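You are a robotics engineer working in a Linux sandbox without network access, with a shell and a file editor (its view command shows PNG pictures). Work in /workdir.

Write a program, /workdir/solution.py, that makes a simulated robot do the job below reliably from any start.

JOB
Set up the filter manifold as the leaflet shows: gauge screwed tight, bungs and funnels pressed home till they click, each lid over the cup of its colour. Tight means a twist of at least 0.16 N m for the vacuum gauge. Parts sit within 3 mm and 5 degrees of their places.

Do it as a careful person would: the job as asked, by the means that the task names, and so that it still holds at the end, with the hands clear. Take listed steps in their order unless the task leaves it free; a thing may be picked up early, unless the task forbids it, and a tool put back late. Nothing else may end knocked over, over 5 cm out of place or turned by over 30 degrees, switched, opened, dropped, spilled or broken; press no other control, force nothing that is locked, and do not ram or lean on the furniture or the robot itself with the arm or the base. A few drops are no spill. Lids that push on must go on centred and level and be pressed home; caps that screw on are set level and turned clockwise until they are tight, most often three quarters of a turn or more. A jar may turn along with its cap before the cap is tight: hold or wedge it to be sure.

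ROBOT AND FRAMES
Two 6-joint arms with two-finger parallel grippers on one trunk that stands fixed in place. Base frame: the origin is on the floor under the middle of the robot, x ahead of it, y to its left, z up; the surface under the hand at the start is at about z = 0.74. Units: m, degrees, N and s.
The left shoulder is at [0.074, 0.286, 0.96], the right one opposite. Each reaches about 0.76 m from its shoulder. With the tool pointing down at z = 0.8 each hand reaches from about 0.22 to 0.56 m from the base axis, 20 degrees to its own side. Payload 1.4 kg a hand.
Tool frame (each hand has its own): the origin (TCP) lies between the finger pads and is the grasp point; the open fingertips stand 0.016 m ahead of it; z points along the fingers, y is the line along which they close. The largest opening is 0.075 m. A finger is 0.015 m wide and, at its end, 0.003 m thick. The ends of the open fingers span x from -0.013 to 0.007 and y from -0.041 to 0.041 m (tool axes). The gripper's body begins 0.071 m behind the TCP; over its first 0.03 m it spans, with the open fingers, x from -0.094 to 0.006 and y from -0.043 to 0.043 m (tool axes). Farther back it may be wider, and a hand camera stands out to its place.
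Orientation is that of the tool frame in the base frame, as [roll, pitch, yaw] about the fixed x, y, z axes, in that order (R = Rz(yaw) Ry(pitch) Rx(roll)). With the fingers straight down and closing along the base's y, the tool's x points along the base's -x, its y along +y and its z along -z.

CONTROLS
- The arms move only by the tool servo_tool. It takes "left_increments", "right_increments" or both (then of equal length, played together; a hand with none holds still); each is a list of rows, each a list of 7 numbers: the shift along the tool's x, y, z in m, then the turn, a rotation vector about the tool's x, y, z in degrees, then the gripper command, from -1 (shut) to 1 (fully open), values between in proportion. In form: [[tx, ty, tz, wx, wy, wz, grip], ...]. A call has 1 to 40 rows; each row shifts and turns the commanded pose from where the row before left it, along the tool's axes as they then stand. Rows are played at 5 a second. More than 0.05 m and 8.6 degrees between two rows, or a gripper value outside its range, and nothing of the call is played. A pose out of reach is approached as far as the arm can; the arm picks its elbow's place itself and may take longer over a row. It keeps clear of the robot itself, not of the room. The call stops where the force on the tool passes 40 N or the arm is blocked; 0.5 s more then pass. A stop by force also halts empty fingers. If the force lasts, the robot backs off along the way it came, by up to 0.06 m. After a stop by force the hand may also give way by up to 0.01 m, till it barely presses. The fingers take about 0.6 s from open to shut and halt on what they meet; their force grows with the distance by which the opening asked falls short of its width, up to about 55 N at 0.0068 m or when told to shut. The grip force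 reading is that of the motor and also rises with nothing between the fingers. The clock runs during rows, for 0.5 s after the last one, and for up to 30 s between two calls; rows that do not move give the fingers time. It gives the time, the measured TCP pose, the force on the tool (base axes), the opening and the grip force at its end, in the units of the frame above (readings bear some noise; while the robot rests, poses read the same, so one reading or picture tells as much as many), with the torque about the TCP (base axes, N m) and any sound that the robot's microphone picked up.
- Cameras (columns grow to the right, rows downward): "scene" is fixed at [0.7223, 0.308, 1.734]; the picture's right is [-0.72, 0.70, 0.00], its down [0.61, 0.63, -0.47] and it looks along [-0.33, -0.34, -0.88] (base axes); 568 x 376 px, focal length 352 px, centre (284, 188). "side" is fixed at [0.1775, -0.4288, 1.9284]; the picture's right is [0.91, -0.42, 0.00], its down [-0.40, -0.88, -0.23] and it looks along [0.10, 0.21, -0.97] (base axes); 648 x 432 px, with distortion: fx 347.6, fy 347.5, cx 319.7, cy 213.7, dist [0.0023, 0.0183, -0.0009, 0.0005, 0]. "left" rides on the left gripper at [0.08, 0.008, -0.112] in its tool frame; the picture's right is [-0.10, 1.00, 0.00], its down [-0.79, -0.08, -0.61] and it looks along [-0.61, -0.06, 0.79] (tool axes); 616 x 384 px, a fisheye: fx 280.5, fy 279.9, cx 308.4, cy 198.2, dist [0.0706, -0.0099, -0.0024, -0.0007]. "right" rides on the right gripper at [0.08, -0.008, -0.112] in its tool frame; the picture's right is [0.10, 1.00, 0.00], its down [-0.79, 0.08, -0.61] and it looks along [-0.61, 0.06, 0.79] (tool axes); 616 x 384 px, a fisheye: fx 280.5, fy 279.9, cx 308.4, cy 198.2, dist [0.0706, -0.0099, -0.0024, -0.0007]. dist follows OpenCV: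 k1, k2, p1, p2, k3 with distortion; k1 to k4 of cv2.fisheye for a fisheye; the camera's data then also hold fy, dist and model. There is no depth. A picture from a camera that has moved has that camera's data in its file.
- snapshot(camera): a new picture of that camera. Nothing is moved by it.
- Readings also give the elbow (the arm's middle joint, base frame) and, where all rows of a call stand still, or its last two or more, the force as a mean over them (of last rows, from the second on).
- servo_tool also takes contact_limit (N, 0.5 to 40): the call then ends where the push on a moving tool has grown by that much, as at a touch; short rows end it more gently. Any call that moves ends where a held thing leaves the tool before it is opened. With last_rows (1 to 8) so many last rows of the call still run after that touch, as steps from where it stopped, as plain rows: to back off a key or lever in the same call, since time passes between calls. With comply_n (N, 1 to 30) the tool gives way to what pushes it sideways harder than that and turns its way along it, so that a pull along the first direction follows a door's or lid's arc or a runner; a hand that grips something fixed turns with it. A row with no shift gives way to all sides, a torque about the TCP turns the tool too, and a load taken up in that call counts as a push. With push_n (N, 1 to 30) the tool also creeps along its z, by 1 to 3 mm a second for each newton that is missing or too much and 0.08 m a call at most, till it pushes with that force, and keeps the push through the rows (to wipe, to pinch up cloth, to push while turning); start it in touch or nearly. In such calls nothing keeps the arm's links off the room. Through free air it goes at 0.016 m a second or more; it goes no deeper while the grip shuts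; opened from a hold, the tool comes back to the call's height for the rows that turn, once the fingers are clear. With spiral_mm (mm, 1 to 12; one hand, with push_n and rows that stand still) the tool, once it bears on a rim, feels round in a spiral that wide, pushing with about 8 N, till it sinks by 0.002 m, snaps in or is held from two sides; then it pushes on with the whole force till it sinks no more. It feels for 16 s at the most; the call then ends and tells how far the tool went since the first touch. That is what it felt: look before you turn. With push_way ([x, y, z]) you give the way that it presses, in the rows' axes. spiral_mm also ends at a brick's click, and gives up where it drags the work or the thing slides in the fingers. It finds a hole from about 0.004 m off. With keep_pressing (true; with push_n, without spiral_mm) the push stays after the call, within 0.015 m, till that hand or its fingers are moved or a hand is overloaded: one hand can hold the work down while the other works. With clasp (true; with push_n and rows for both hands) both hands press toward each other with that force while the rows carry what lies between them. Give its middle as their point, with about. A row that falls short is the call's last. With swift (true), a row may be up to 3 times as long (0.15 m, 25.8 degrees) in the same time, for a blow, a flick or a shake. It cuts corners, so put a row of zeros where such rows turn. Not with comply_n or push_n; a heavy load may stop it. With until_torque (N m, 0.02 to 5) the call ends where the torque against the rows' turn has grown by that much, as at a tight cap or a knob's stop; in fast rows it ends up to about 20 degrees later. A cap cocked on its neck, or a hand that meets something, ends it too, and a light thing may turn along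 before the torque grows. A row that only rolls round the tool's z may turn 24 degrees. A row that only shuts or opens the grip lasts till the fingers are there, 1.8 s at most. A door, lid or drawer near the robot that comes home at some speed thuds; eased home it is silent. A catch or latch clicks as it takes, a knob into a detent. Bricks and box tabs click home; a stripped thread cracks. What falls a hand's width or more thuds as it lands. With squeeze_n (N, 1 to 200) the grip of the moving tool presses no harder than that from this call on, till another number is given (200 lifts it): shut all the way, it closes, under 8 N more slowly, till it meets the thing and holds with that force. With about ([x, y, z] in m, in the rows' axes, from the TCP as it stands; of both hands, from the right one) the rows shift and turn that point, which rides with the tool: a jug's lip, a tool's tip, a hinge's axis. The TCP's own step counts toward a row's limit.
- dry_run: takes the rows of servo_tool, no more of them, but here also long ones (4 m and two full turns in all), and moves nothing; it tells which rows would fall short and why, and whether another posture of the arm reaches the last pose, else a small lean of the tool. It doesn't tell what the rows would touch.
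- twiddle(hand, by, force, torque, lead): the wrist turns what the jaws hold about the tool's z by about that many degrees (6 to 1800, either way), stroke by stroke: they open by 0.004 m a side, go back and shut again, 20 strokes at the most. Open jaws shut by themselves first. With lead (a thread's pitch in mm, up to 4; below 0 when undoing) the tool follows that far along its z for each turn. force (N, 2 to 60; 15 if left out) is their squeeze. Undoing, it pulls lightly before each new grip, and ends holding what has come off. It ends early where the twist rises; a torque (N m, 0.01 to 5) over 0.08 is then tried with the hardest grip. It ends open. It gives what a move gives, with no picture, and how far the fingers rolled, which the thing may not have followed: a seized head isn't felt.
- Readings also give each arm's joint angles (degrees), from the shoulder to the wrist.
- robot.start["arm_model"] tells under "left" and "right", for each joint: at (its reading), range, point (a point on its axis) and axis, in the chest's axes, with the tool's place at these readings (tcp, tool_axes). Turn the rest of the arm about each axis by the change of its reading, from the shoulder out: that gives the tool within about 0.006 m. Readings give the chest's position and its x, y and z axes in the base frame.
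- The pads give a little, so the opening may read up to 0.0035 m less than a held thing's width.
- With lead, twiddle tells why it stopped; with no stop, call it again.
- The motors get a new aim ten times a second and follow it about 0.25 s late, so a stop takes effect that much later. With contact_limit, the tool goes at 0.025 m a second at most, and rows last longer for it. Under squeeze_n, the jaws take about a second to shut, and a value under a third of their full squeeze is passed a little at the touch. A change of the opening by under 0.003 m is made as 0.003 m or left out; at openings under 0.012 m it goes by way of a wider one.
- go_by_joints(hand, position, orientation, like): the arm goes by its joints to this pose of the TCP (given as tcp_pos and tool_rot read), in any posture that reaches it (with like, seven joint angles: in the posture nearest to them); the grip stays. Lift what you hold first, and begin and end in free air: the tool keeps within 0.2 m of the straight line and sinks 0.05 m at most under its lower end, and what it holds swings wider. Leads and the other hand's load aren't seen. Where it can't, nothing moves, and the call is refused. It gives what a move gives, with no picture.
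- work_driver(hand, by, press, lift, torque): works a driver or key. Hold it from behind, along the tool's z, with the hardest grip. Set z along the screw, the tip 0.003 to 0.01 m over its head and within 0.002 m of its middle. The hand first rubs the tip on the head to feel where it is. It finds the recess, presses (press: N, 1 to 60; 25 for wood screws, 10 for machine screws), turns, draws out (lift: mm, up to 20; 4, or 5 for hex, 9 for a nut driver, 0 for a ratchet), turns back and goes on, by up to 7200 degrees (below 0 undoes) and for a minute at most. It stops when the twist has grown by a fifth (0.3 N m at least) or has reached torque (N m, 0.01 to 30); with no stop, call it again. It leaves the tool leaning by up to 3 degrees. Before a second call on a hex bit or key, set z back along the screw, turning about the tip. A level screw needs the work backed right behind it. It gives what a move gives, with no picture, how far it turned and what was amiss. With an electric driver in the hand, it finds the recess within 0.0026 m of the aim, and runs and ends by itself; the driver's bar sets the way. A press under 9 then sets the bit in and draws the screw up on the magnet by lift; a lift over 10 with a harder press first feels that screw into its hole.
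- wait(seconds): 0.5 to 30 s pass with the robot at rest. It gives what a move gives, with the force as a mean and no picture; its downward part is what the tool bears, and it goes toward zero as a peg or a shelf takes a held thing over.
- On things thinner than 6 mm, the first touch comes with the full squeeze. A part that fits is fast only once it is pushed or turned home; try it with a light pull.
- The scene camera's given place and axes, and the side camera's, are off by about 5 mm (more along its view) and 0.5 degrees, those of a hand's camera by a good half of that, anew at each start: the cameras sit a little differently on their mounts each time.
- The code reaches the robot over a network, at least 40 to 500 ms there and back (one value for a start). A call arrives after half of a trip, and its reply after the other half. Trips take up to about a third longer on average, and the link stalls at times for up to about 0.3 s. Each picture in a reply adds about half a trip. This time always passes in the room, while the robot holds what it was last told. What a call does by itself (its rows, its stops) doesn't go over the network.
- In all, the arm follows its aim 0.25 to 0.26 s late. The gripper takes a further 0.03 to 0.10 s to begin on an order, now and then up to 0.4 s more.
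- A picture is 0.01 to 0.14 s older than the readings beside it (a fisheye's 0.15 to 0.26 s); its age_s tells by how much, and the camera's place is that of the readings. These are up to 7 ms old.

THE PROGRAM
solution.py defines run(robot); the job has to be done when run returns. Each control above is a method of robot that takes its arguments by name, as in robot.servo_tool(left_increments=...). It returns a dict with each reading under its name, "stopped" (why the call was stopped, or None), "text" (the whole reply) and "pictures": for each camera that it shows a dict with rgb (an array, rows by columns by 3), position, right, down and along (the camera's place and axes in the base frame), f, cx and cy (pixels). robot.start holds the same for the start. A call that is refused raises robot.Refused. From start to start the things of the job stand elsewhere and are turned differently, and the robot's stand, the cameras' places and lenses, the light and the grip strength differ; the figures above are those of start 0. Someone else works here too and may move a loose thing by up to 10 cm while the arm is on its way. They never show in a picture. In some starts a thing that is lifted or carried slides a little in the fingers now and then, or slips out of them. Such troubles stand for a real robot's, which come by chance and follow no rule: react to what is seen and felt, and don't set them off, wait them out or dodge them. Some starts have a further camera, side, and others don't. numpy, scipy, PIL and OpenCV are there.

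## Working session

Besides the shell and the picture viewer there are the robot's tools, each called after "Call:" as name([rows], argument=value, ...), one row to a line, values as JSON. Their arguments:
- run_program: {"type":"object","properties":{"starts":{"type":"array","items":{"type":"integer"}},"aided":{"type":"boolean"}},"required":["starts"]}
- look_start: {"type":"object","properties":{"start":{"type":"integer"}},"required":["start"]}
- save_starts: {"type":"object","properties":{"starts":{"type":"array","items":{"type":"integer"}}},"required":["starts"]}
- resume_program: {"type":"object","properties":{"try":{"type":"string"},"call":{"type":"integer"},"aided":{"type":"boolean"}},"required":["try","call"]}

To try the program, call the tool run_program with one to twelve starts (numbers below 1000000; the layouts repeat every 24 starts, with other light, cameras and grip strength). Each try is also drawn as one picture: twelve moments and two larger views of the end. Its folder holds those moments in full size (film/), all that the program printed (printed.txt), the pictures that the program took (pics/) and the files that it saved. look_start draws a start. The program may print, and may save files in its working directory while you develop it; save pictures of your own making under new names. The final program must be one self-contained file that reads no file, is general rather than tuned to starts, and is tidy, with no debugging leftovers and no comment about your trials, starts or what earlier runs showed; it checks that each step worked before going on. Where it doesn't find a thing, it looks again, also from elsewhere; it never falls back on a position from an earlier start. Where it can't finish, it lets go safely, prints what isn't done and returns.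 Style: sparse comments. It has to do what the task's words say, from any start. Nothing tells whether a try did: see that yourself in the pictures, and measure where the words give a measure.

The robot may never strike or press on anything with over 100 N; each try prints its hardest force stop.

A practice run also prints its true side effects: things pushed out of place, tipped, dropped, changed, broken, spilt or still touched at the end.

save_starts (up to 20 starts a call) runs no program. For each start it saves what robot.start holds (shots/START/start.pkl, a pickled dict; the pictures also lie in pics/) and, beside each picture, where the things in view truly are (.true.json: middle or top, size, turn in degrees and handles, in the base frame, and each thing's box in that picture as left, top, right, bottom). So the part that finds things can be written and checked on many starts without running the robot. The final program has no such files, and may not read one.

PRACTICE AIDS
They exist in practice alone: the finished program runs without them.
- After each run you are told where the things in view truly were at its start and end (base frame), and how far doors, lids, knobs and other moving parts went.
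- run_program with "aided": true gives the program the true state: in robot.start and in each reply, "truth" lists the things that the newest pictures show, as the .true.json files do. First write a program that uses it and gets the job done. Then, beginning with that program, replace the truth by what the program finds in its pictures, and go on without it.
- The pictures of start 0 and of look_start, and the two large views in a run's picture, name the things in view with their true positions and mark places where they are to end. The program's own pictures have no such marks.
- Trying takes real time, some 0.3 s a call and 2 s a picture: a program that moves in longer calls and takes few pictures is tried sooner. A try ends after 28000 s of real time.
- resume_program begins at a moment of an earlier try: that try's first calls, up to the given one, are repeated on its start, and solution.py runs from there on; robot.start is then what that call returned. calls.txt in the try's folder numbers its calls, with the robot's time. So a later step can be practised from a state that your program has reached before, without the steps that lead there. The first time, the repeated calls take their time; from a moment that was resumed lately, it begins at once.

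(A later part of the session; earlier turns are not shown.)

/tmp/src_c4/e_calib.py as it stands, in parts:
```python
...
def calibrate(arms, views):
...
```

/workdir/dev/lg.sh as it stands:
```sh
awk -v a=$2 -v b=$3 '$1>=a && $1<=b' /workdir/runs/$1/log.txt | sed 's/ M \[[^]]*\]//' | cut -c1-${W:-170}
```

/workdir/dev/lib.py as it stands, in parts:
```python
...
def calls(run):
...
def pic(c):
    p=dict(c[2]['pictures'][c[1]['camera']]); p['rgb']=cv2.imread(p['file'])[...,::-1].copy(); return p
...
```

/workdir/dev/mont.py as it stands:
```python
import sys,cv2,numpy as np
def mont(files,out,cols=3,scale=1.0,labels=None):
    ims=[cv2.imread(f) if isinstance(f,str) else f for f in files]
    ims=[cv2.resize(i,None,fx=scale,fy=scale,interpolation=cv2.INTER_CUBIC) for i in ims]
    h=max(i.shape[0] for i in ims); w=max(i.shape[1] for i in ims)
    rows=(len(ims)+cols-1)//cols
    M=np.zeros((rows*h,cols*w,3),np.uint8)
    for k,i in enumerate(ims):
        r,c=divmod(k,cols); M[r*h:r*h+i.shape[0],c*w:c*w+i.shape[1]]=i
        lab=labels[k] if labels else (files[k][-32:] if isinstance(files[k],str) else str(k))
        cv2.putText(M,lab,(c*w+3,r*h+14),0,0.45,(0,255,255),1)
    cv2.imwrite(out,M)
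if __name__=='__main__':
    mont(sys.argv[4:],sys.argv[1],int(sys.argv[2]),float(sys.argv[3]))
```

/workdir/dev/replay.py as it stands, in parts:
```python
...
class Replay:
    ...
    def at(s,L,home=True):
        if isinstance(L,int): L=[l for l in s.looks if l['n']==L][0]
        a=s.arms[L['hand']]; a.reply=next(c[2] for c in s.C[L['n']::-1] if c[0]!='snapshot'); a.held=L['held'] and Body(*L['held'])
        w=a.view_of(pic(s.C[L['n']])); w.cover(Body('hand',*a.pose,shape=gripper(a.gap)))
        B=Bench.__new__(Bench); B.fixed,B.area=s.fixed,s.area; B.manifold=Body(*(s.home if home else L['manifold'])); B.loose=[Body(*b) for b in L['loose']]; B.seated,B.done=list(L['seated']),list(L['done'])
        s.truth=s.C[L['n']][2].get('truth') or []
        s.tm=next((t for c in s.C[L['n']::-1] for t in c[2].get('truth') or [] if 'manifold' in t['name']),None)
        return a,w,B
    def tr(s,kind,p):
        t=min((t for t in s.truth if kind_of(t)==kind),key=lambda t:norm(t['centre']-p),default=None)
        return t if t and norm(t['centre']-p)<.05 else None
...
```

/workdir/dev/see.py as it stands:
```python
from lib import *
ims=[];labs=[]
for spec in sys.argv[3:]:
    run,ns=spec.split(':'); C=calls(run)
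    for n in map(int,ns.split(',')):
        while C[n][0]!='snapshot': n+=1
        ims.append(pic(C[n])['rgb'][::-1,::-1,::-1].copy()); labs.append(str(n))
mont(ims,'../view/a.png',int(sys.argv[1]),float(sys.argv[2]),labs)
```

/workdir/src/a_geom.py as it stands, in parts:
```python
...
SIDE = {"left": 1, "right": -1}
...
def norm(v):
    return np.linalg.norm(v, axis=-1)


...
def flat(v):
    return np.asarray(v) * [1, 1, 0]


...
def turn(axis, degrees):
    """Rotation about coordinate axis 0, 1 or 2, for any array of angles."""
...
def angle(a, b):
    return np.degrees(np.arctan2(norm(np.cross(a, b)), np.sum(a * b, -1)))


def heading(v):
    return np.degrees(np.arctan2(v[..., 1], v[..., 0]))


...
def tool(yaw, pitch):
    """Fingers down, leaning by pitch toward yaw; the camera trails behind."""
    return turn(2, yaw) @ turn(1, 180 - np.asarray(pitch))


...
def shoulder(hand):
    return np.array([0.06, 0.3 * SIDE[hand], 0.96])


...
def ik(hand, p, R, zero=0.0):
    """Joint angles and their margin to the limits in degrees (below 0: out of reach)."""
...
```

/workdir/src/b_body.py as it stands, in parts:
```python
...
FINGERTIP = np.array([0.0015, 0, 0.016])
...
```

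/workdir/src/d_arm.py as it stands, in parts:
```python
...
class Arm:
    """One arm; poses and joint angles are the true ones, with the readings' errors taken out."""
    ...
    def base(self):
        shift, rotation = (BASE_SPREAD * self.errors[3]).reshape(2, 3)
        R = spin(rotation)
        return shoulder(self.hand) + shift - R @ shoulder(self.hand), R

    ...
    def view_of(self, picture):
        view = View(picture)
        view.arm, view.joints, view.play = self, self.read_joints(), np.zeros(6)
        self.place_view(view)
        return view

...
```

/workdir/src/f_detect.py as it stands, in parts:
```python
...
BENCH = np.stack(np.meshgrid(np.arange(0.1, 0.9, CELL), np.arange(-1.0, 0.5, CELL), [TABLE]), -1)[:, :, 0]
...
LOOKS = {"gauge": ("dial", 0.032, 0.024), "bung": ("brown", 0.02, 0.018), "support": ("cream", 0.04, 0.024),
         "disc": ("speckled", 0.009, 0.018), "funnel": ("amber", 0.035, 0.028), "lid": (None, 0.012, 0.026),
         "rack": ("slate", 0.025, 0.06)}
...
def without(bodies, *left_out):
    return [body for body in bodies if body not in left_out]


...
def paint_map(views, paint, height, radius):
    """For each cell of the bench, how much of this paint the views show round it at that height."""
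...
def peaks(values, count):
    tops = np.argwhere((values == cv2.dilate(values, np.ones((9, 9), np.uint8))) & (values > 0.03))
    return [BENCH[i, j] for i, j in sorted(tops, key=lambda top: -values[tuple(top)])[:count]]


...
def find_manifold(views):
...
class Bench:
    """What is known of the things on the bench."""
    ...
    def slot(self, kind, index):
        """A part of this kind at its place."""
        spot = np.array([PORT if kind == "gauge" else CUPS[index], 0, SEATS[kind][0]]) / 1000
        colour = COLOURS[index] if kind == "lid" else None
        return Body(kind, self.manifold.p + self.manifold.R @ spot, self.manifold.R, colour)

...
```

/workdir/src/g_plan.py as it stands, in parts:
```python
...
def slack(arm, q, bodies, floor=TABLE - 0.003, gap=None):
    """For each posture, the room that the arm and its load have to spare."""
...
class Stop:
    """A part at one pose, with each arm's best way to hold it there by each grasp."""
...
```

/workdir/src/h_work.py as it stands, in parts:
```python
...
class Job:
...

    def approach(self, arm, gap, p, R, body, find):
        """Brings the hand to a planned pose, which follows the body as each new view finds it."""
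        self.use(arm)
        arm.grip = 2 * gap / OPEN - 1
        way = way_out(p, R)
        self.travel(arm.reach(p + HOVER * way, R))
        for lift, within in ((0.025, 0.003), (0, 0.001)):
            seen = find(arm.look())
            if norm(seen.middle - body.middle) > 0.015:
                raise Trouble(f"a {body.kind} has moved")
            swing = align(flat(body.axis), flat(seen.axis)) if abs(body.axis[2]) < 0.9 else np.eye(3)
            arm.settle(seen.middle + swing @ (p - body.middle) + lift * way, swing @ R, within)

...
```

```bash
cd /workdir && ls runs/022_start8 | grep -v fit_ ; ls runs/022_start8/film | head -20; cd dev; python see.py 2 1 022_start8:33,35,37,39; cp ../view/a.png ../view/b.png; sh lg.sh 022_start1 360 376 | cut -c1-160; sh lg.sh 022_start12 375 440 | grep -v "refit\|settle" | cut -c1-150
```

```text
cal.pkl
calls.pkl
calls.txt
film
film.png
fixed.pkl
log.txt
looks.pkl
pics
printed.txt
solution.py
00_0s.png
01_25s.png
02_55s.png
03_107s.png
04_143s.png
05_178s.png
06_246s.png
07_305s.png
08_379s.png
09_467s.png
10_618s.png
11_736s.png
361 624   withdraw p 495.9 -158.6 883.4 F [1.2, 1.1, 1.1] gap 40.9 
364 627  INSPECT ('disc', 1) True -4.2 0.1 4.8 tilt 3.3 q 0.82 true ERR 0.5 -0.2 0.5 tilt 0
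364 627 DRAG  disc at 659.8 -650.6 745.0 tilt 0
366 636   refit disc 1.9 1.0 -3.0 q 0.74
368 639   refit disc -1.6 -3.3 0.0 q 0.77
371 644   press 3 p 656.2 -649.0 763.9 F [3.8, -1.8, 3.6] gap 0.0  
372 647   withdraw p 638.8 -640.1 756.8 F [5.3, -2.5, 6.2] gap 0.0 
374 650  dragged  disc at 625.6 -632.7 742.0 tilt 0
374 650 DRAG  disc at 625.6 -632.7 742.0 tilt 0
374 650 TROUBLE a disc is out of reach p 587.0 -593.5 776.6 F [3.7, -2.1, -1.8] gap 14.0 
374 650   withdraw p 587.0 -593.5 776.6 F [3.7, -2.1, -1.8] gap 14.0 
376 656 DRAG  disc at 625.6 -632.7 742.0 tilt 0
376 656 TROUBLE a disc is out of reach p 553.7 -564.4 834.0 F [4.5, -2.3, -1.6] gap 28.0 
376 656   withdraw p 553.7 -564.4 834.0 F [4.5, -2.3, -1.6] gap 28.0 
376 630   sight 0.9 -1.0 0.2 q 0.74 ERR -1.6 -0.0 1.0 tilt 0
383 638   press 3.5 p 532.0 -13.7 881.1 F [3.1, 2.0, 8.9] gap 39.0  above 3.4
384 640   press 3.5 p 532.3 -13.6 881.1 F [-2.8, -1.6, 3.8] gap 39.0  above 3.4
388 646   inspect ('disc', 0) True -5.9 0.2 3.6 tilt 4.7 q 0.65 true ERR -0.2 0.5 0.5 tilt 0
391 650   inspect ('disc', 0) False -3.2 0.8 -2.7 tilt 2.2 q 0.60 true ERR -0.2 0.5 0.5 tilt 0
400 662   withdraw p 534.9 -8.2 885.0 F [-3.2, -3.8, -1.7] gap 39.5 
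403 665  INSPECT ('disc', 0) False 1.3 1.6 -3.6 tilt 13.6 q 0.77 true ERR 0.2 -0.5 0.5 tilt 0
403 665 TROUBLE a disc sits askew p 533.2 -6.4 950.0 F [4.1, 4.7, 1.0] gap 53.6 
403 665   withdraw p 533.2 -6.4 950.0 F [4.1, 4.7, 1.0] gap 53.6 
405 669 CARRY right  disc at 402.6 -165.7 745.0 tilt 0 pitch 6 roll -14 cost 0.0 -> ('disc', 2) pitch 6 roll 58 cost 0.3 grip (40, 1.5, 12, 0, 0) cpu 
412 683   shut p 401.5 -164.7 758.1 F [-0.8, 0.3, 0.7] gap 39.0 
416 689   SLID -2.5 0.3 4.8 turn 5.2
416 689   sight -0.2 -0.8 0.2 q 0.63 ERR -4.1 -0.1 6.1 tilt 3
418 691   sight -0.5 0.3 0.4 q 0.62 ERR -3.4 0.1 6.0 tilt 4
426 700   press 3.5 p 532.4 -188.9 883.2 F [7.3, 0.9, 1.5] gap 38.7  above 0.1
427 702   press 3.5 p 531.5 -189.1 882.0 F [6.2, 1.1, 5.2] gap 38.7  above -1.1
431 709   inspect ('disc', 2) True -4.0 -0.2 4.5 tilt 3.9 q 0.85 true ERR -0.4 -0.3 0.5 tilt 0
433 711   inspect ('disc', 2) True -4.0 -0.2 3.3 tilt 4.5 q 0.94 true ERR -0.4 -0.3 0.5 tilt 0
436 716   withdraw p 535.3 -189.7 885.7 F [-0.5, -0.5, -0.7] gap 41.1 
439 720  INSPECT ('disc', 2) True -3.9 -0.1 4.5 tilt 4.5 q 0.87 true ERR -0.4 -0.4 0.5 tilt 0
439 720 DRAG  disc at 771.1 -406.7 745.0 tilt 0
439 720 TROUBLE a disc is out of reach p 536.5 -189.7 955.4 F [5.6, 1.6, 0.6] gap 55.1 
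439 720   withdraw p 536.5 -189.7 955.4 F [5.6, 1.6, 0.6] gap 55.1 
```

View /workdir/view/b.png

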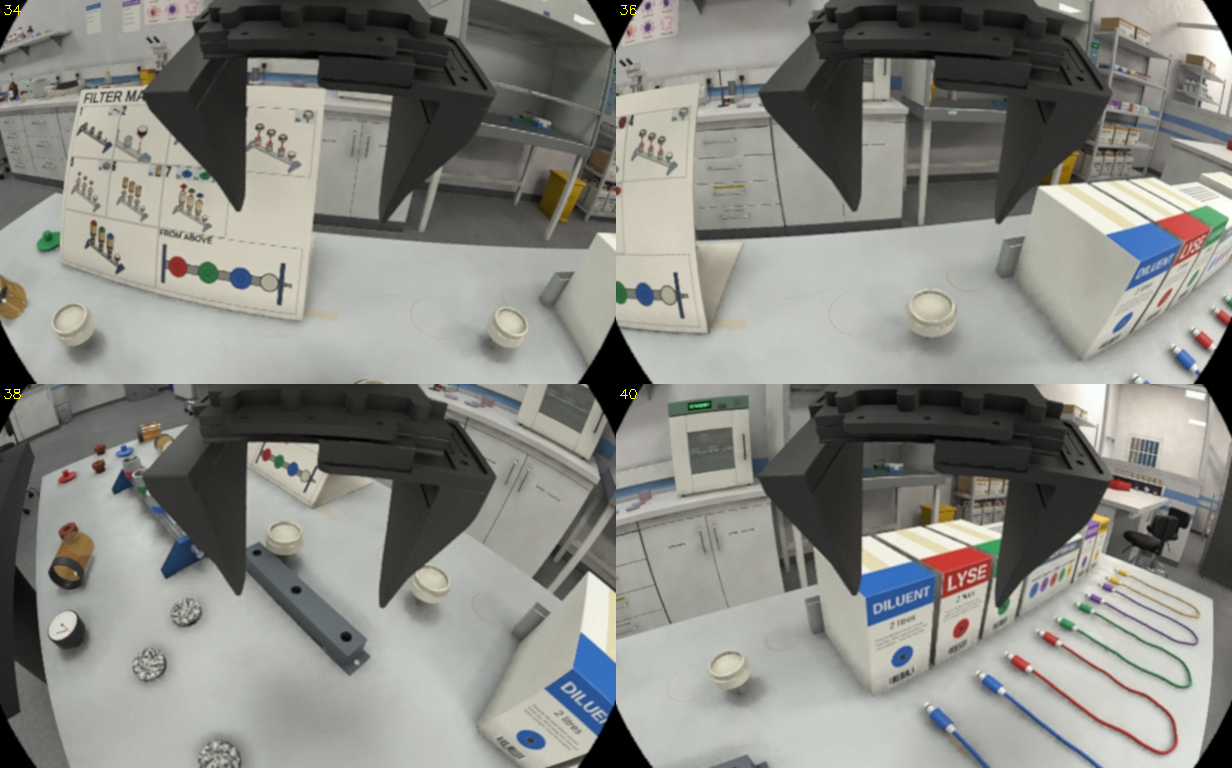

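```bash
cd /workdir && cat > dev/p2.py <<'E'
from lib import *
def mm(x): return ' '.join('%5.1f'%(1e3*k) for k in np.ravel(x))
def resurvey(run):
    C=calls(run); snaps=[c for c in C if c[0]=='snapshot']; it=iter(snaps)
    rb=type('R',(),dict(start=C[0][2],snapshot=lambda s,camera:{'pictures':{camera:pic(next(it))}}))()
    arms={h:Arm(rb,h) for h in SIDE}; views=[]; last=C[0][2]
    for c in C[3:]:
        if c[0]=='snapshot':
            a=arms[c[1]['camera']]; a.reply=last; views.append(a.view_of(pic(c)))
            if len(views)==21: break
        else: last=c[2]
    for a in arms.values(): a.reply=last
    marks=calibrate(list(arms.values()),views)
    return list(arms.values()),views,marks
if __name__=='__main__':
    arms,views,marks=resurvey(sys.argv[1]); kind=sys.argv[2]
    D=detect
    def detect(views,k,*a):
        r=D(views,k,*a)
        if k==kind: print([(mm(b.middle),round(float(angle(b.axis,Z))),round(float(b.quality),2)) for b in r])
        return r
    import lib; lib.detect=detect
    B=Bench(views,marks,find_manifold(views))
    print([(b.kind,round(float(b.quality),2)) for b in B.loose])
    paint,h,r=LOOKS[kind]; M=paint_map(views,paint,h,r); P=peaks(M,40)
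    print([(mm(p[:2]),round(float(M[tuple(np.argwhere(norm(BENCH-p)<1e-6)[0])]),2)) for p in P[:16]])
    cv2.imwrite('../view/a.png',cv2.resize(np.clip(M*500,0,255).astype(np.uint8).T[::-1,::-1],None,fx=2,fy=2))
E
cd dev && export OMP_NUM_THREADS=1 OPENBLAS_NUM_THREADS=1 && python p2.py 022_start8 support; cat ../src/e_calib.py
```

```text
[('552.4 -388.2 768.0', 0, 0.46), ('642.5 -570.2 768.0', 0, 0.39), ('563.0 -55.2 768.0', 0, 0.48), ('686.9 -143.7 768.0', 0, 0.19), ('684.6 -222.4 768.0', 0, 0.14), ('559.2 -792.0 768.0', 0, 0.1)]
[('642.5 -570.2 768.0', 0, 0.39), ('686.9 -143.7 768.0', 0, 0.19), ('688.4 -281.3 759.5', 58, 0.17), ('585.5 -815.4 767.0', 90, 0.44)]
[('bung', 0.7), ('bung', 0.67), ('bung', 0.67), ('funnel', 0.66), ('lid', 0.64), ('lid', 0.62), ('lid', 0.61), ('funnel', 0.6), ('disc', 0.59), ('funnel', 0.58), ('gauge', 0.57), ('disc', 0.54), ('disc', 0.52), ('support', 0.48), ('support', 0.46), ('support', 0.44)]
[('556.0 -388.0', 0.48), ('648.0 -572.0', 0.46), ('564.0 -56.0', 0.46), ('660.0 -164.0', 0.19), ('664.0 -252.0', 0.16), ('556.0 -820.0', 0.16), ('672.0  84.0', 0.16), ('556.0 -736.0', 0.15), ('664.0 -304.0', 0.15), ('664.0 -84.0', 0.11), ('612.0 -772.0', 0.11), ('556.0 -924.0', 0.1), ('784.0 100.0', 0.09), ('424.0 -740.0', 0.08), ('764.0 -300.0', 0.06), ('560.0 348.0', 0.04)]


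# ---------------------------------------------------------------- calibration

class Bundle:
    """Finds the arms' errors from features that several hand pictures share."""

    def __init__(self, arms, views):
        self.arms, self.views = arms, views
        sift = cv2.SIFT_create(700, contrastThreshold=0.025, enable_precise_upscale=True)
        rays, looks = [], []
        for view in views:
            keys, look = sift.detectAndCompute(cv2.cvtColor(view.rgb, cv2.COLOR_RGB2GRAY),
                                               cv2.erode(view.free, np.ones((9, 9), np.uint8)))
            look = np.zeros((0, 128), np.float32) if look is None else look
            rays.append(view.rays(np.reshape([key.pt for key in keys], (-1, 2))) @ view.R)
            looks.append(np.sqrt(look / look.sum(1, keepdims=True)))
        self.rays = np.concatenate(rays)
        self.owner = np.repeat(np.arange(len(views)), [len(r) for r in rays])
        firsts = np.searchsorted(self.owner, np.arange(len(views)))
        self.pairs = np.concatenate([alike(looks[i], looks[j]) + firsts[[i, j]]
                                     for i in range(len(views)) for j in range(i)])

    def sights(self):
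        """Origin and direction of every feature's ray."""
        p, R = np.array([v.p for v in self.views]), np.array([v.R for v in self.views])
        return p[self.owner], np.einsum("nij,nj->ni", R[self.owner], self.rays)

    def link(self, tolerance, chained):
        """Makes landmarks of the matches that agree with the present poses."""
        origins, rays = self.sights()
        a, b = self.pairs.T
        base = origins[a] - origins[b]
        sweep = np.cross(rays[b], base)
        nearness = np.clip(np.sum(np.cross(rays[a], rays[b]) * sweep, 1) / (norm(sweep) ** 2 + 1e-12), 0, 8)
        good = norm(unit(rays[a] + nearness[:, None] * base) - rays[b]) < tolerance
        a, b, nearness = a[good], b[good], nearness[good]
        if chained:
            label = connected_components(sparse.coo_matrix((np.ones(len(a)), (a, b)), (len(rays),) * 2), False)[1]
            self.seen = np.nonzero(np.bincount(label)[label] >= 3)[0]
            labels, firsts, self.mark = np.unique(label[self.seen], return_index=True, return_inverse=True)
            anchors, self.nearness = self.seen[firsts], np.array([np.median(nearness[label[a] == k]) for k in labels])
        else:
            self.seen, self.mark = np.r_[a, b], np.tile(np.arange(len(a)), 2)
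            anchors, self.nearness = a, nearness
        self.origins, self.ways = origins[anchors], rays[anchors]

    def step(self, scale, more):
        """One Gauss-Newton step; more holds further normal equations on the views' poses."""
        origins, rays = (a[self.seen] for a in self.sights())
        mark, count, marks = self.mark, len(self.seen), len(self.ways)
        base = self.origins[mark] - origins
        toward = self.ways[mark] + self.nearness[mark, None] * base
        self.misses = unit(toward) - rays
        weight = 1 / np.hypot(scale, norm(self.misses))[:, None, None]
        across = (np.eye(3) - unit(toward)[:, :, None] * unit(toward)[:, None]) / norm(toward)[:, None, None]
        first = unit(np.cross(self.ways, [0.3, 0.5, 0.81]))
        second = np.cross(self.ways, first)
        by_view = weight * np.concatenate([-across * self.nearness[mark, None, None], skew(rays)], 2)
        by_mark = weight * across @ np.stack([first[mark], second[mark], base], 2)
        blocks = np.tile(np.diag([1, 1, 0.5]), (marks, 1, 1))
        np.add.at(blocks, mark, by_mark.transpose(0, 2, 1) @ by_mark)
        self.doubt = np.linalg.inv(blocks)
        doubt = sparse.bsr_matrix((self.doubt, np.arange(marks), np.arange(marks + 1)))
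        A = sparse.bsr_matrix((by_view, self.owner[self.seen], np.arange(count + 1)), (3 * count, 6 * len(self.views)))
        B = sparse.bsr_matrix((by_mark, mark, np.arange(count + 1)), (3 * count, 3 * marks))
        wanted, mixed = -(weight[:, 0] * self.misses).ravel(), A.T @ B
        moves = self.move_views((A.T @ A - mixed @ doubt @ mixed.T).toarray() + more[0],
                                A.T @ wanted - mixed @ (doubt @ (B.T @ wanted)) + more[1])
        change = (doubt @ (B.T @ wanted - mixed.T @ moves)).reshape(-1, 3)
        self.ways = unit(self.ways + change[:, :1] * first + change[:, 1:2] * second)
        self.nearness = np.clip(self.nearness + change[:, 2], 0, 12)

    def move_views(self, H, g):
        each = self.arms[0].errors.size
        shared = each * len(self.arms)
        T = np.zeros((6 * len(self.views), shared + 6 * len(self.views)))
        for i, view in enumerate(self.views):
            rows, first = slice(6 * i, 6 * i + 6), each * self.arms.index(view.arm)
            T[rows, first:first + each], T[:, shared:][rows, rows] = view.arm.place_view(view)
        unknowns = [row for arm in self.arms for row in arm.errors] + [view.play for view in self.views]
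        step = np.linalg.solve(T.T @ H @ T + np.eye(T.shape[1]), T.T @ g - np.ravel(unknowns))
        for unknown, change in zip(unknowns, step.reshape(-1, 6)):
            unknown += change
        for view in self.views:
            view.arm.place_view(view)
        return T @ step

    def solve(self, sightings=()):
        """Sightings are pairs of a view and a standing part that was found in this view alone."""
        sightings = [(self.views.index(view), unit(body.middle - view.p) @ view.R, TABLE + body.shape.middle[2],
                      f"{body.colour} {body.kind}") for view, body in sightings]
        for tolerance, chained, scales in ((0.25, False, (0.1, 0.1, 0.05, 0.05, 0.02, 0.02, 0.01, 0.01, 0.005)),
                                           (0.03, False, (0.01, 0.005, 0.003, 0.003)),
                                           (0.006, True, (0.01, 0.005, 0.003, 0.003, 0.003))):
            self.link(tolerance, chained)
            for scale in scales:
                self.step(scale, self.ties(sightings, scale / 5) if sightings else (0, 0))

    def ties(self, sightings, scale):
        """Normal equations that draw the sightings of each part together."""
        owner, rays, heights, names = map(np.array, zip(*sightings))
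        origins = np.array([self.views[i].p for i in owner])
        rays = np.array([self.views[i].R @ ray for i, ray in zip(owner, rays)])
        rays *= ((heights - origins[:, 2]) / rays[:, 2])[:, None]
        spots, J = origins + rays, np.zeros((len(rays), 3, len(self.views), 6))
        for row, i, ray in zip(J, owner, rays):
            row[:, i] = (np.eye(3) - np.outer(ray / ray[2], Z)) @ np.hstack([np.eye(3), -skew(ray)])
        J, apart = J.reshape(len(rays), 3, -1), norm(spots[:, None] - spots)
        same = (names[:, None] == names) & (owner[:, None] != owner) & (apart < 0.006 + 2 * scale)
        weights = same / (scale ** 2 + apart ** 2) * 4 / (1 + same.sum(0) + same.sum(1)[:, None])
        pulled = np.tensordot(np.diag(weights.sum(0)) - weights, J, 1)
        return np.tensordot(J, pulled, ([0, 1], [0, 1])), -np.tensordot(spots, pulled, 2)

    def landmarks(self):
        """The points that are well fixed in space."""
        agreeing = np.bincount(self.mark, norm(self.misses) < 0.003)
        good = (agreeing >= 3) & (np.sqrt(self.doubt[:, 2, 2]) < 0.006 * self.nearness ** 2)
        return self.origins[good] + self.ways[good] / self.nearness[good, None]


def alike(a, b):
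    """Index pairs of descriptors that are each other's clear favourite."""
    if min(len(a), len(b)) < 2:
        return np.zeros((0, 2), int)
    distance = 1 - a @ b.T
    rows, best = np.arange(len(a)), distance.argmin(1)
    least, runner_up = np.partition(distance, 1, axis=1)[:, :2].T
    good = (distance.argmin(0)[best] == rows) & (least < 0.5 * runner_up) & (least < 0.07)
    return np.c_[rows, best][good & (good.sum() >= 6)]


def calibrate(arms, views):
    for arm in arms:
        own = [view for view in views if view.arm is arm]
        arm.find_mount(own)
        arm.find_white(own)
    bundle = Bundle(arms, views)
    bundle.solve()
    bundle.solve([(view, body) for view in views for kind, colour in KIT if kind != "funnel"
                  for body in detect([view], kind, colour, (), 3, [0], [10, 10, 6, 1, 1, 0])
                  if body.quality > 0.42])
    return bundle.landmarks()
```

```bash
cd /workdir && python dev/mont.py view/a.png 4 0.6 runs/022_start12/fit_{376_sight,388_inspect,403_inspect,418_sight,439_inspect}.jpg runs/022_start16/fit_313_inspect.jpg runs/022_start1/fit_364_inspect.jpg; sh dev/lg.sh 022_start16 290 325 | cut -c1-150; cat > dev/p3.py <<'E'
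from replay import *
for run in sys.argv[1:]:
    r=Replay(run)
    for L in r.looks:
        t=L['task']
        if t and t[1]=='disc' and t[2] is None and L['by'] in('secure','approach'):
            a,w,B=r.at(L); d=r.tr('disc',B.slot(*t[3]).middle); s=r.tr('support',B.slot(*t[3]).middle)
            if d and s: print(run,L['n'],L['by'],t[3],mm(np.subtract(d['centre'],s['centre'])),d['tilt'])
E
cd dev; python p3.py 022_start12 022_start16
```

```text
293 489   sight 1.1 0.7 4.5 q 0.69 ERR 0.9 -0.3 4.1 tilt 1
295 491   sight -1.3 -0.4 1.5 q 0.65 ERR -0.7 -0.2 -0.1 tilt 1
298 495   press 3.5 p 454.9 -203.0 882.8 F [5.6, 0.6, 2.9] gap 39.0  above 3.8
299 498   press 3.5 p 455.0 -202.4 881.7 F [6.0, 0.9, 8.6] gap 39.0  above 2.8
303 504   inspect ('disc', 1) True -2.5 -0.2 3.0 tilt 1.1 q 0.69 true ERR 0.5 -0.1 0.5 tilt 0
305 507   inspect ('disc', 1) True -2.3 -0.0 1.4 tilt 1.1 q 0.68 true ERR 0.5 -0.2 0.5 tilt 0
310 513   withdraw p 456.3 -202.0 887.0 F [-0.1, 1.1, -0.9] gap 41.0 
313 516  INSPECT ('disc', 1) False -1.1 -0.3 2.8 tilt 12.7 q 0.71 true ERR 0.5 -0.2 0.5 tilt 0
313 516 TROUBLE a disc sits askew p 456.8 -202.4 955.7 F [-1.3, -0.6, -0.9] gap 55.0 
313 516   withdraw p 456.8 -202.4 955.7 F [-1.3, -0.6, -0.9] gap 55.0 
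315 520 CARRY right  disc at 456.4 -204.9 871.2 tilt 13 pitch 7 roll -61 cost 0.1 -> ('disc', 1) pitch 6 roll 2 cost 0.3 grip (40, 1.5, 12, 0, 0) cpu 
317 522   refit disc -1.6 -0.9 2.7 q 0.68
319 524   refit disc -0.3 -1.0 5.3 q 0.51
321 526   refit disc 0.4 -1.8 1.0 q 0.49
324 532 TROUBLE the fingers missed a disc p 454.8 -206.7 893.2 F [-0.2, -0.2, -0.5] gap 54.1 
324 532   withdraw p 454.8 -206.7 893.2 F [-0.2, -0.2, -0.5] gap 54.1 
022_start12 388 approach ('disc', 0)   0.0   0.0  28.0 0
022_start12 391 approach ('disc', 0)   0.0   0.0  28.0 0
022_start12 403 secure ('disc', 0)   0.0  -1.0  28.0 0
022_start12 431 approach ('disc', 2)   0.0  -1.0  28.0 0
022_start12 433 approach ('disc', 2)   0.0  -1.0  28.0 0
022_start12 439 secure ('disc', 2)   0.0  -1.0  28.0 0
022_start16 303 approach ('disc', 1)   0.0   0.0  28.0 0
022_start16 305 approach ('disc', 1)   0.0   0.0  28.0 0
022_start16 313 secure ('disc', 1)   0.0   0.0  28.0 0
022_start16 413 approach ('disc', 1)   0.0   0.0  28.0 0
022_start16 415 approach ('disc', 1)   0.0   0.0  28.0 0
022_start16 422 secure ('disc', 1)   0.0   0.0  28.0 0
022_start16 444 approach ('disc', 0)   0.0   0.0  28.0 0
022_start16 446 approach ('disc', 0)   0.0   0.0  28.0 0
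022_start16 456 secure ('disc', 0)   0.0   0.0  28.0 0
022_start16 477 approach ('disc', 2)   0.0  -1.0  28.0 0
022_start16 479 approach ('disc', 2)   0.0  -1.0  28.0 0
022_start16 486 secure ('disc', 2)   0.0   0.0  28.0 0
```

View /workdir/view/a.png

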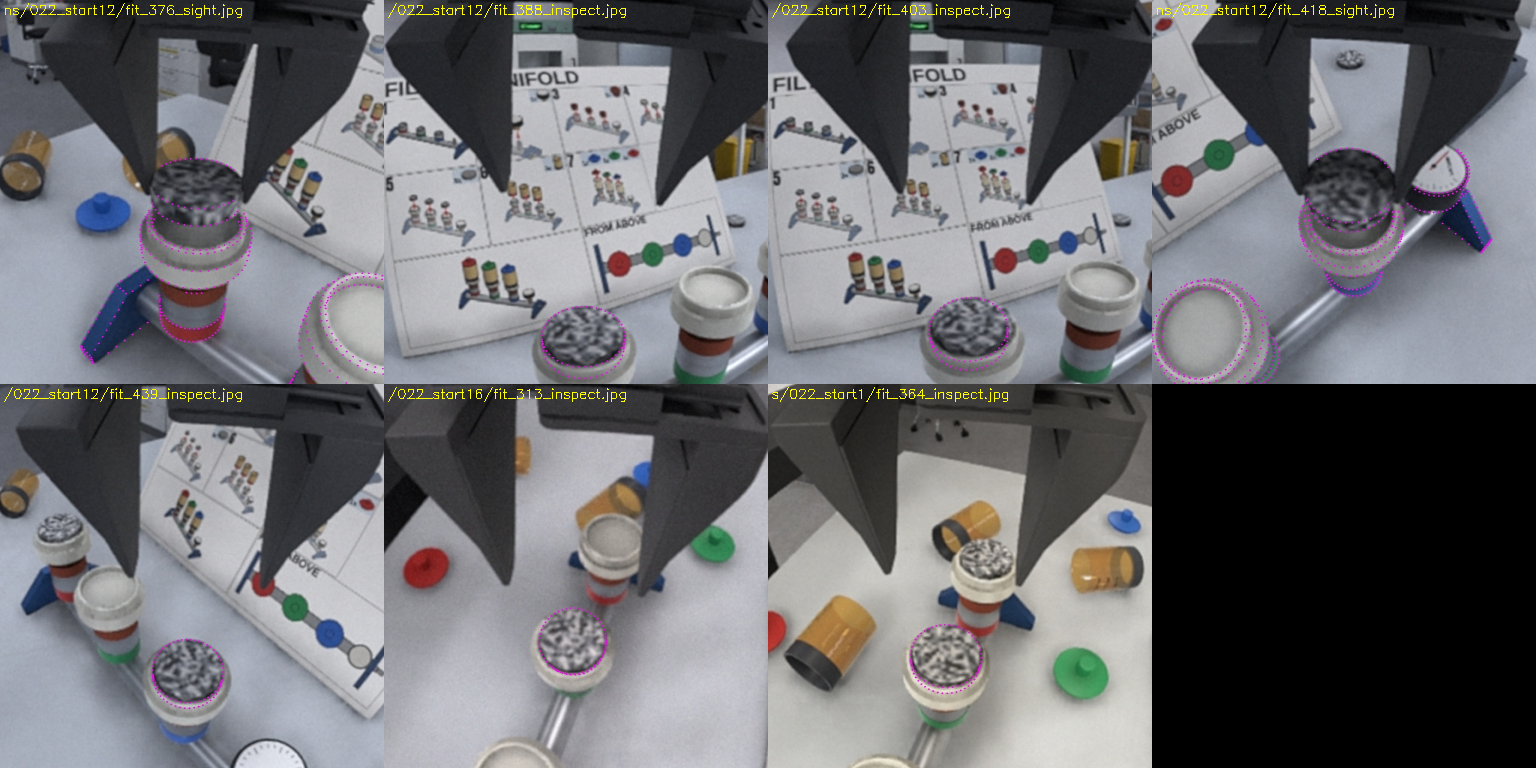

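```bash
cd /workdir && cat > dev/p4.py <<'E'
from replay import *
for run in ('022_start12','022_start22'):
    r=Replay(run); L=r.looks[-1]; a,w,B=r.at(L,home=False); arms=list(r.arms.values())
    part=[b for b in B.loose if b.kind=='disc'][0]; others=without(B.bodies,part); arm=arms[1]
    bearing = heading(part.p - shoulder(arm.hand))
    print(run,mm(part.p),'r',norm(flat(part.p-shoulder('right'))),'base',arm.base()[0])
    yaw, pitch, roll = np.reshape(np.meshgrid(np.arange(-18, 19, 6), np.arange(30, 80, 3), [-108,-84, -60,-30,0,30, 60, 84,108]), (3, -1))
    R = tool(bearing + yaw, pitch) @ turn(2, roll)
    p = part.top - R @ FINGERTIP
    m = np.minimum(*(arm.ik(p + lift * Z, R)[1] for lift in (-0.006, 0.03)))
    s=slack(arm,arm.ik(p,R)[0],others,gap=0); s0=slack(arm,arm.ik(p,R)[0],[],gap=0)
    for ro in np.unique(roll):
        k=(roll==ro)&(m>2)
        if k.any():
            i=np.nonzero(k)[0][s[k].argmax()]; print(ro,k.sum(),'min pitch',pitch[k].min(),'best',yaw[i],pitch[i],m[i].round(1),mm(s[i]),mm(s0[i]))
    for length in (.04,.07,.1,.13,.16,.2):
        print(length,[(round(float(Stop(arms,part.at(part.p-length*turn(2,bearing+v)[:,0]),others).costs.min()),1)) for v in (0,20,-20,40,-40)])
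E
cd dev; python p4.py
```

```text
022_start12 771.1 -406.7 740.0 r 0.7190265616477209 base [ 0.0067  0.0022 -0.0007]
-108 67 min pitch 45 best 12 57 4.9  -4.5  -4.5
-84 65 min pitch 48 best 18 60 16.3   2.2   8.9
-60 56 min pitch 54 best 18 54 7.6   0.2   7.9
-30 51 min pitch 57 best 18 57 3.9 -22.9  -6.7
0 48 min pitch 57 best -12 60 5.4 -28.4 -22.4
30 51 min pitch 57 best -12 57 5.6  -6.7  -6.7
60 56 min pitch 54 best -6 54 6.5   7.9   7.9
84 63 min pitch 48 best 0 51 4.6   9.2   9.2
108 62 min pitch 45 best 0 48 6.8   7.5   8.7
0.04 [inf, inf, inf, inf, inf]
0.07 [0.4, 0.5, 1.8, 3.3, inf]
0.1 [0.3, 0.3, 0.3, 0.5, inf]
0.13 [0.5, 2.0, 0.2, 1.3, inf]
0.16 [inf, inf, 0.1, inf, inf]
0.2 [inf, inf, 0.9, 2.2, 0.3]
022_start22 730.4 -607.4 740.0 r 0.7374838831792647 base [0.0119 0.0008 0.0012]
-108 41 min pitch 51 best 12 51 2.5   7.0   7.0
-84 36 min pitch 57 best 18 57 5.6   9.0   9.0
-60 34 min pitch 60 best 18 60 3.5 -18.7   7.6
-30 27 min pitch 66 best 0 66 4.9 -32.5 -32.5
0 29 min pitch 66 best 0 66 4.0 -39.9 -39.9
30 27 min pitch 66 best -12 66 6.0 -32.5 -32.5
60 34 min pitch 60 best -12 60 4.0   7.6   7.6
84 36 min pitch 57 best 0 60 4.0   7.9   8.9
108 33 min pitch 54 best -6 54 5.5   0.3   1.3
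0.04 [inf, inf, inf, inf, inf]
0.07 [3.4, 3.2, 2.2, inf, inf]
0.1 [0.3, 1.4, 0.8, 1.5, inf]
0.13 [0.2, 2.0, 0.3, 2.7, inf]
0.16 [inf, inf, 0.2, inf, 2.0]
0.2 [0.2, inf, 0.1, inf, 0.3]
```

```bash
cd /workdir && (sh dev/lg.sh 022_start16 487 545;  sh dev/lg.sh 022_start17 462 530; sh dev/lg.sh 022_start22 222 285) | grep -v "refit\|settle\|press\|withdraw" | cut -c1-190; cd dev; python see.py 2 1 022_start16:504 022_start17:479,481 022_start22:253
```

```text
498 806   shut p 266.4 64.7 771.4 F [5.3, 6.7, 0.5] gap 55.4 
502 812   sight 1.7 1.3 1.2 q 0.54 ERR 1.8 -1.1 -0.7 tilt 1
504 813 TROUBLE the manifold is not where it was p 457.4 -111.8 935.8 F [-0.7, -0.5, 1.7] gap 55.4 
516 832 SEARCH {}
520 837  found {}
520 837 CARRY right  funnel at 244.6 58.1 771.2 tilt 90 pitch 24 roll 34 cost 0.1 -> ('funnel', 0) pitch 66 roll 2 cost 0.9 grip (55.5, 45, 0, 0, 0) cpu 95
529 849   shut p 261.9 66.2 771.4 F [2.3, 1.0, 1.8] gap 54.1 
533 855   sight -0.2 0.0 1.0 q 0.60 ERR 3.3 -1.0 -1.5 tilt 3
535 857   sight -0.5 0.5 0.9 q 0.37 ERR 2.4 -0.7 -1.0 tilt 1
544 869   inspect ('funnel', 0) True 0.3 0.5 2.8 tilt 0.7 q 0.80 true ERR 1.1 0.1 1.5 tilt 0
467 806  INSPECT ('funnel', 0) True -0.3 0.4 0.7 tilt 1.0 q 0.86 true ERR 1.1 0.3 0.5 tilt 0
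467 806 CARRY left  funnel at 574.5 175.1 767.7 tilt 90 pitch 12 roll -90 cost 0.1 -> ('funnel', 2) pitch 78 roll 1 cost 1.2 grip (55.5, 45, 0, 0, 0) cpu 62
477 821   shut p 568.7 163.5 768.4 F [3.6, -1.6, -1.0] gap 55.1 
480 825   REACH far as the arm can: row 4 (row 4: joint 4 at its end (1 is at the shoulder); short by 0.025 m and 8.0 degrees) [ 24.  68.  16.  85. 101. -90.]
481 825 TROUBLE the manifold is not where it was p 588.4 149.8 920.8 F [-1.8, 1.5, 0.6] gap 55.1 
494 847 SEARCH {}
504 866  found {}
504 866 CARRY left  funnel at 573.9 178.8 769.3 tilt 90 pitch 12 roll -90 cost 0.1 -> ('funnel', 2) pitch 78 roll 1 cost 1.2 grip (55.5, 45, 0, 0, 0) cpu 67
513 881   shut p 571.9 160.2 771.8 F [-0.2, 0.1, 0.1] gap 53.9 
517 889   sight 3.3 -2.0 -0.8 q 0.55 ERR 6.3 1.8 -0.3 tilt 2
519 891   sight 1.2 3.3 0.5 q 0.50 ERR 1.0 1.5 1.0 tilt 1
224 403   shut p 604.0 -572.0 769.4 F [0.7, -0.3, 0.0] gap 53.0 
228 410   sight -0.1 -0.6 -0.7 q 0.74 ERR 2.6 0.9 2.9 tilt 0
230 412   sight 0.0 -1.8 -0.5 q 0.79 ERR 1.2 0.8 3.3 tilt 1
237 420   SLID -2.8 0.4 1.7 turn 2.4
237 420   sight -0.2 -1.2 -0.2 q 0.82 ERR -1.5 0.6 0.1 tilt 3
245 429   sight 0.1 -1.7 -0.1 q 0.77 ERR -1.5 0.3 -0.2 tilt 1
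250 436   REACH s far as the arm can: row 2 (row 2: joint 4 at its end (1 is at the shoulder); short by 0.0 m and 0.0 degrees) [  1.  42. 140. -89.  42.  -0.]
253 440 TROUBLE the manifold is not where it was p 485.7 -169.2 921.7 F [1.4, 1.6, -1.8] gap 67.0 
255 443 SEARCH {}
259 448  found {}
261 450  INSPECT ('support', 0) True -0.5 0.5 -1.4 tilt 1.5 q 0.72 true ERR 0.1 0.5 0.5 tilt 0
261 450 CARRY right  support at 278.4 -381.9 768.0 tilt 0 pitch 0 roll 23 cost 0.0 -> ('support', 1) pitch 0 roll -5 cost 0.0 grip (54, 35, 7, 0, 0) cpu 49
269 462   shut p 280.0 -382.4 790.5 F [0.4, -0.3, 0.3] gap 53.0 
273 467   sight -0.6 -0.9 -0.3 q 0.82 ERR -0.5 0.6 1.5 tilt 1
275 470   sight 0.5 -0.4 -0.2 q 0.80 ERR -0.4 0.4 2.1 tilt 0
285 483  INSPECT ('support', 1) True -1.1 -0.1 -1.2 tilt 2.0 q 0.71 true ERR -1.1 -0.1 0.5 tilt 0
285 483 CARRY right  support at 291.1 -474.3 768.0 tilt 0 pitch 0 roll -1 cost 0.0 -> ('support', 2) pitch 0 roll -5 cost 0.0 grip (54, 35, 7, 0, 0) cpu 51
```

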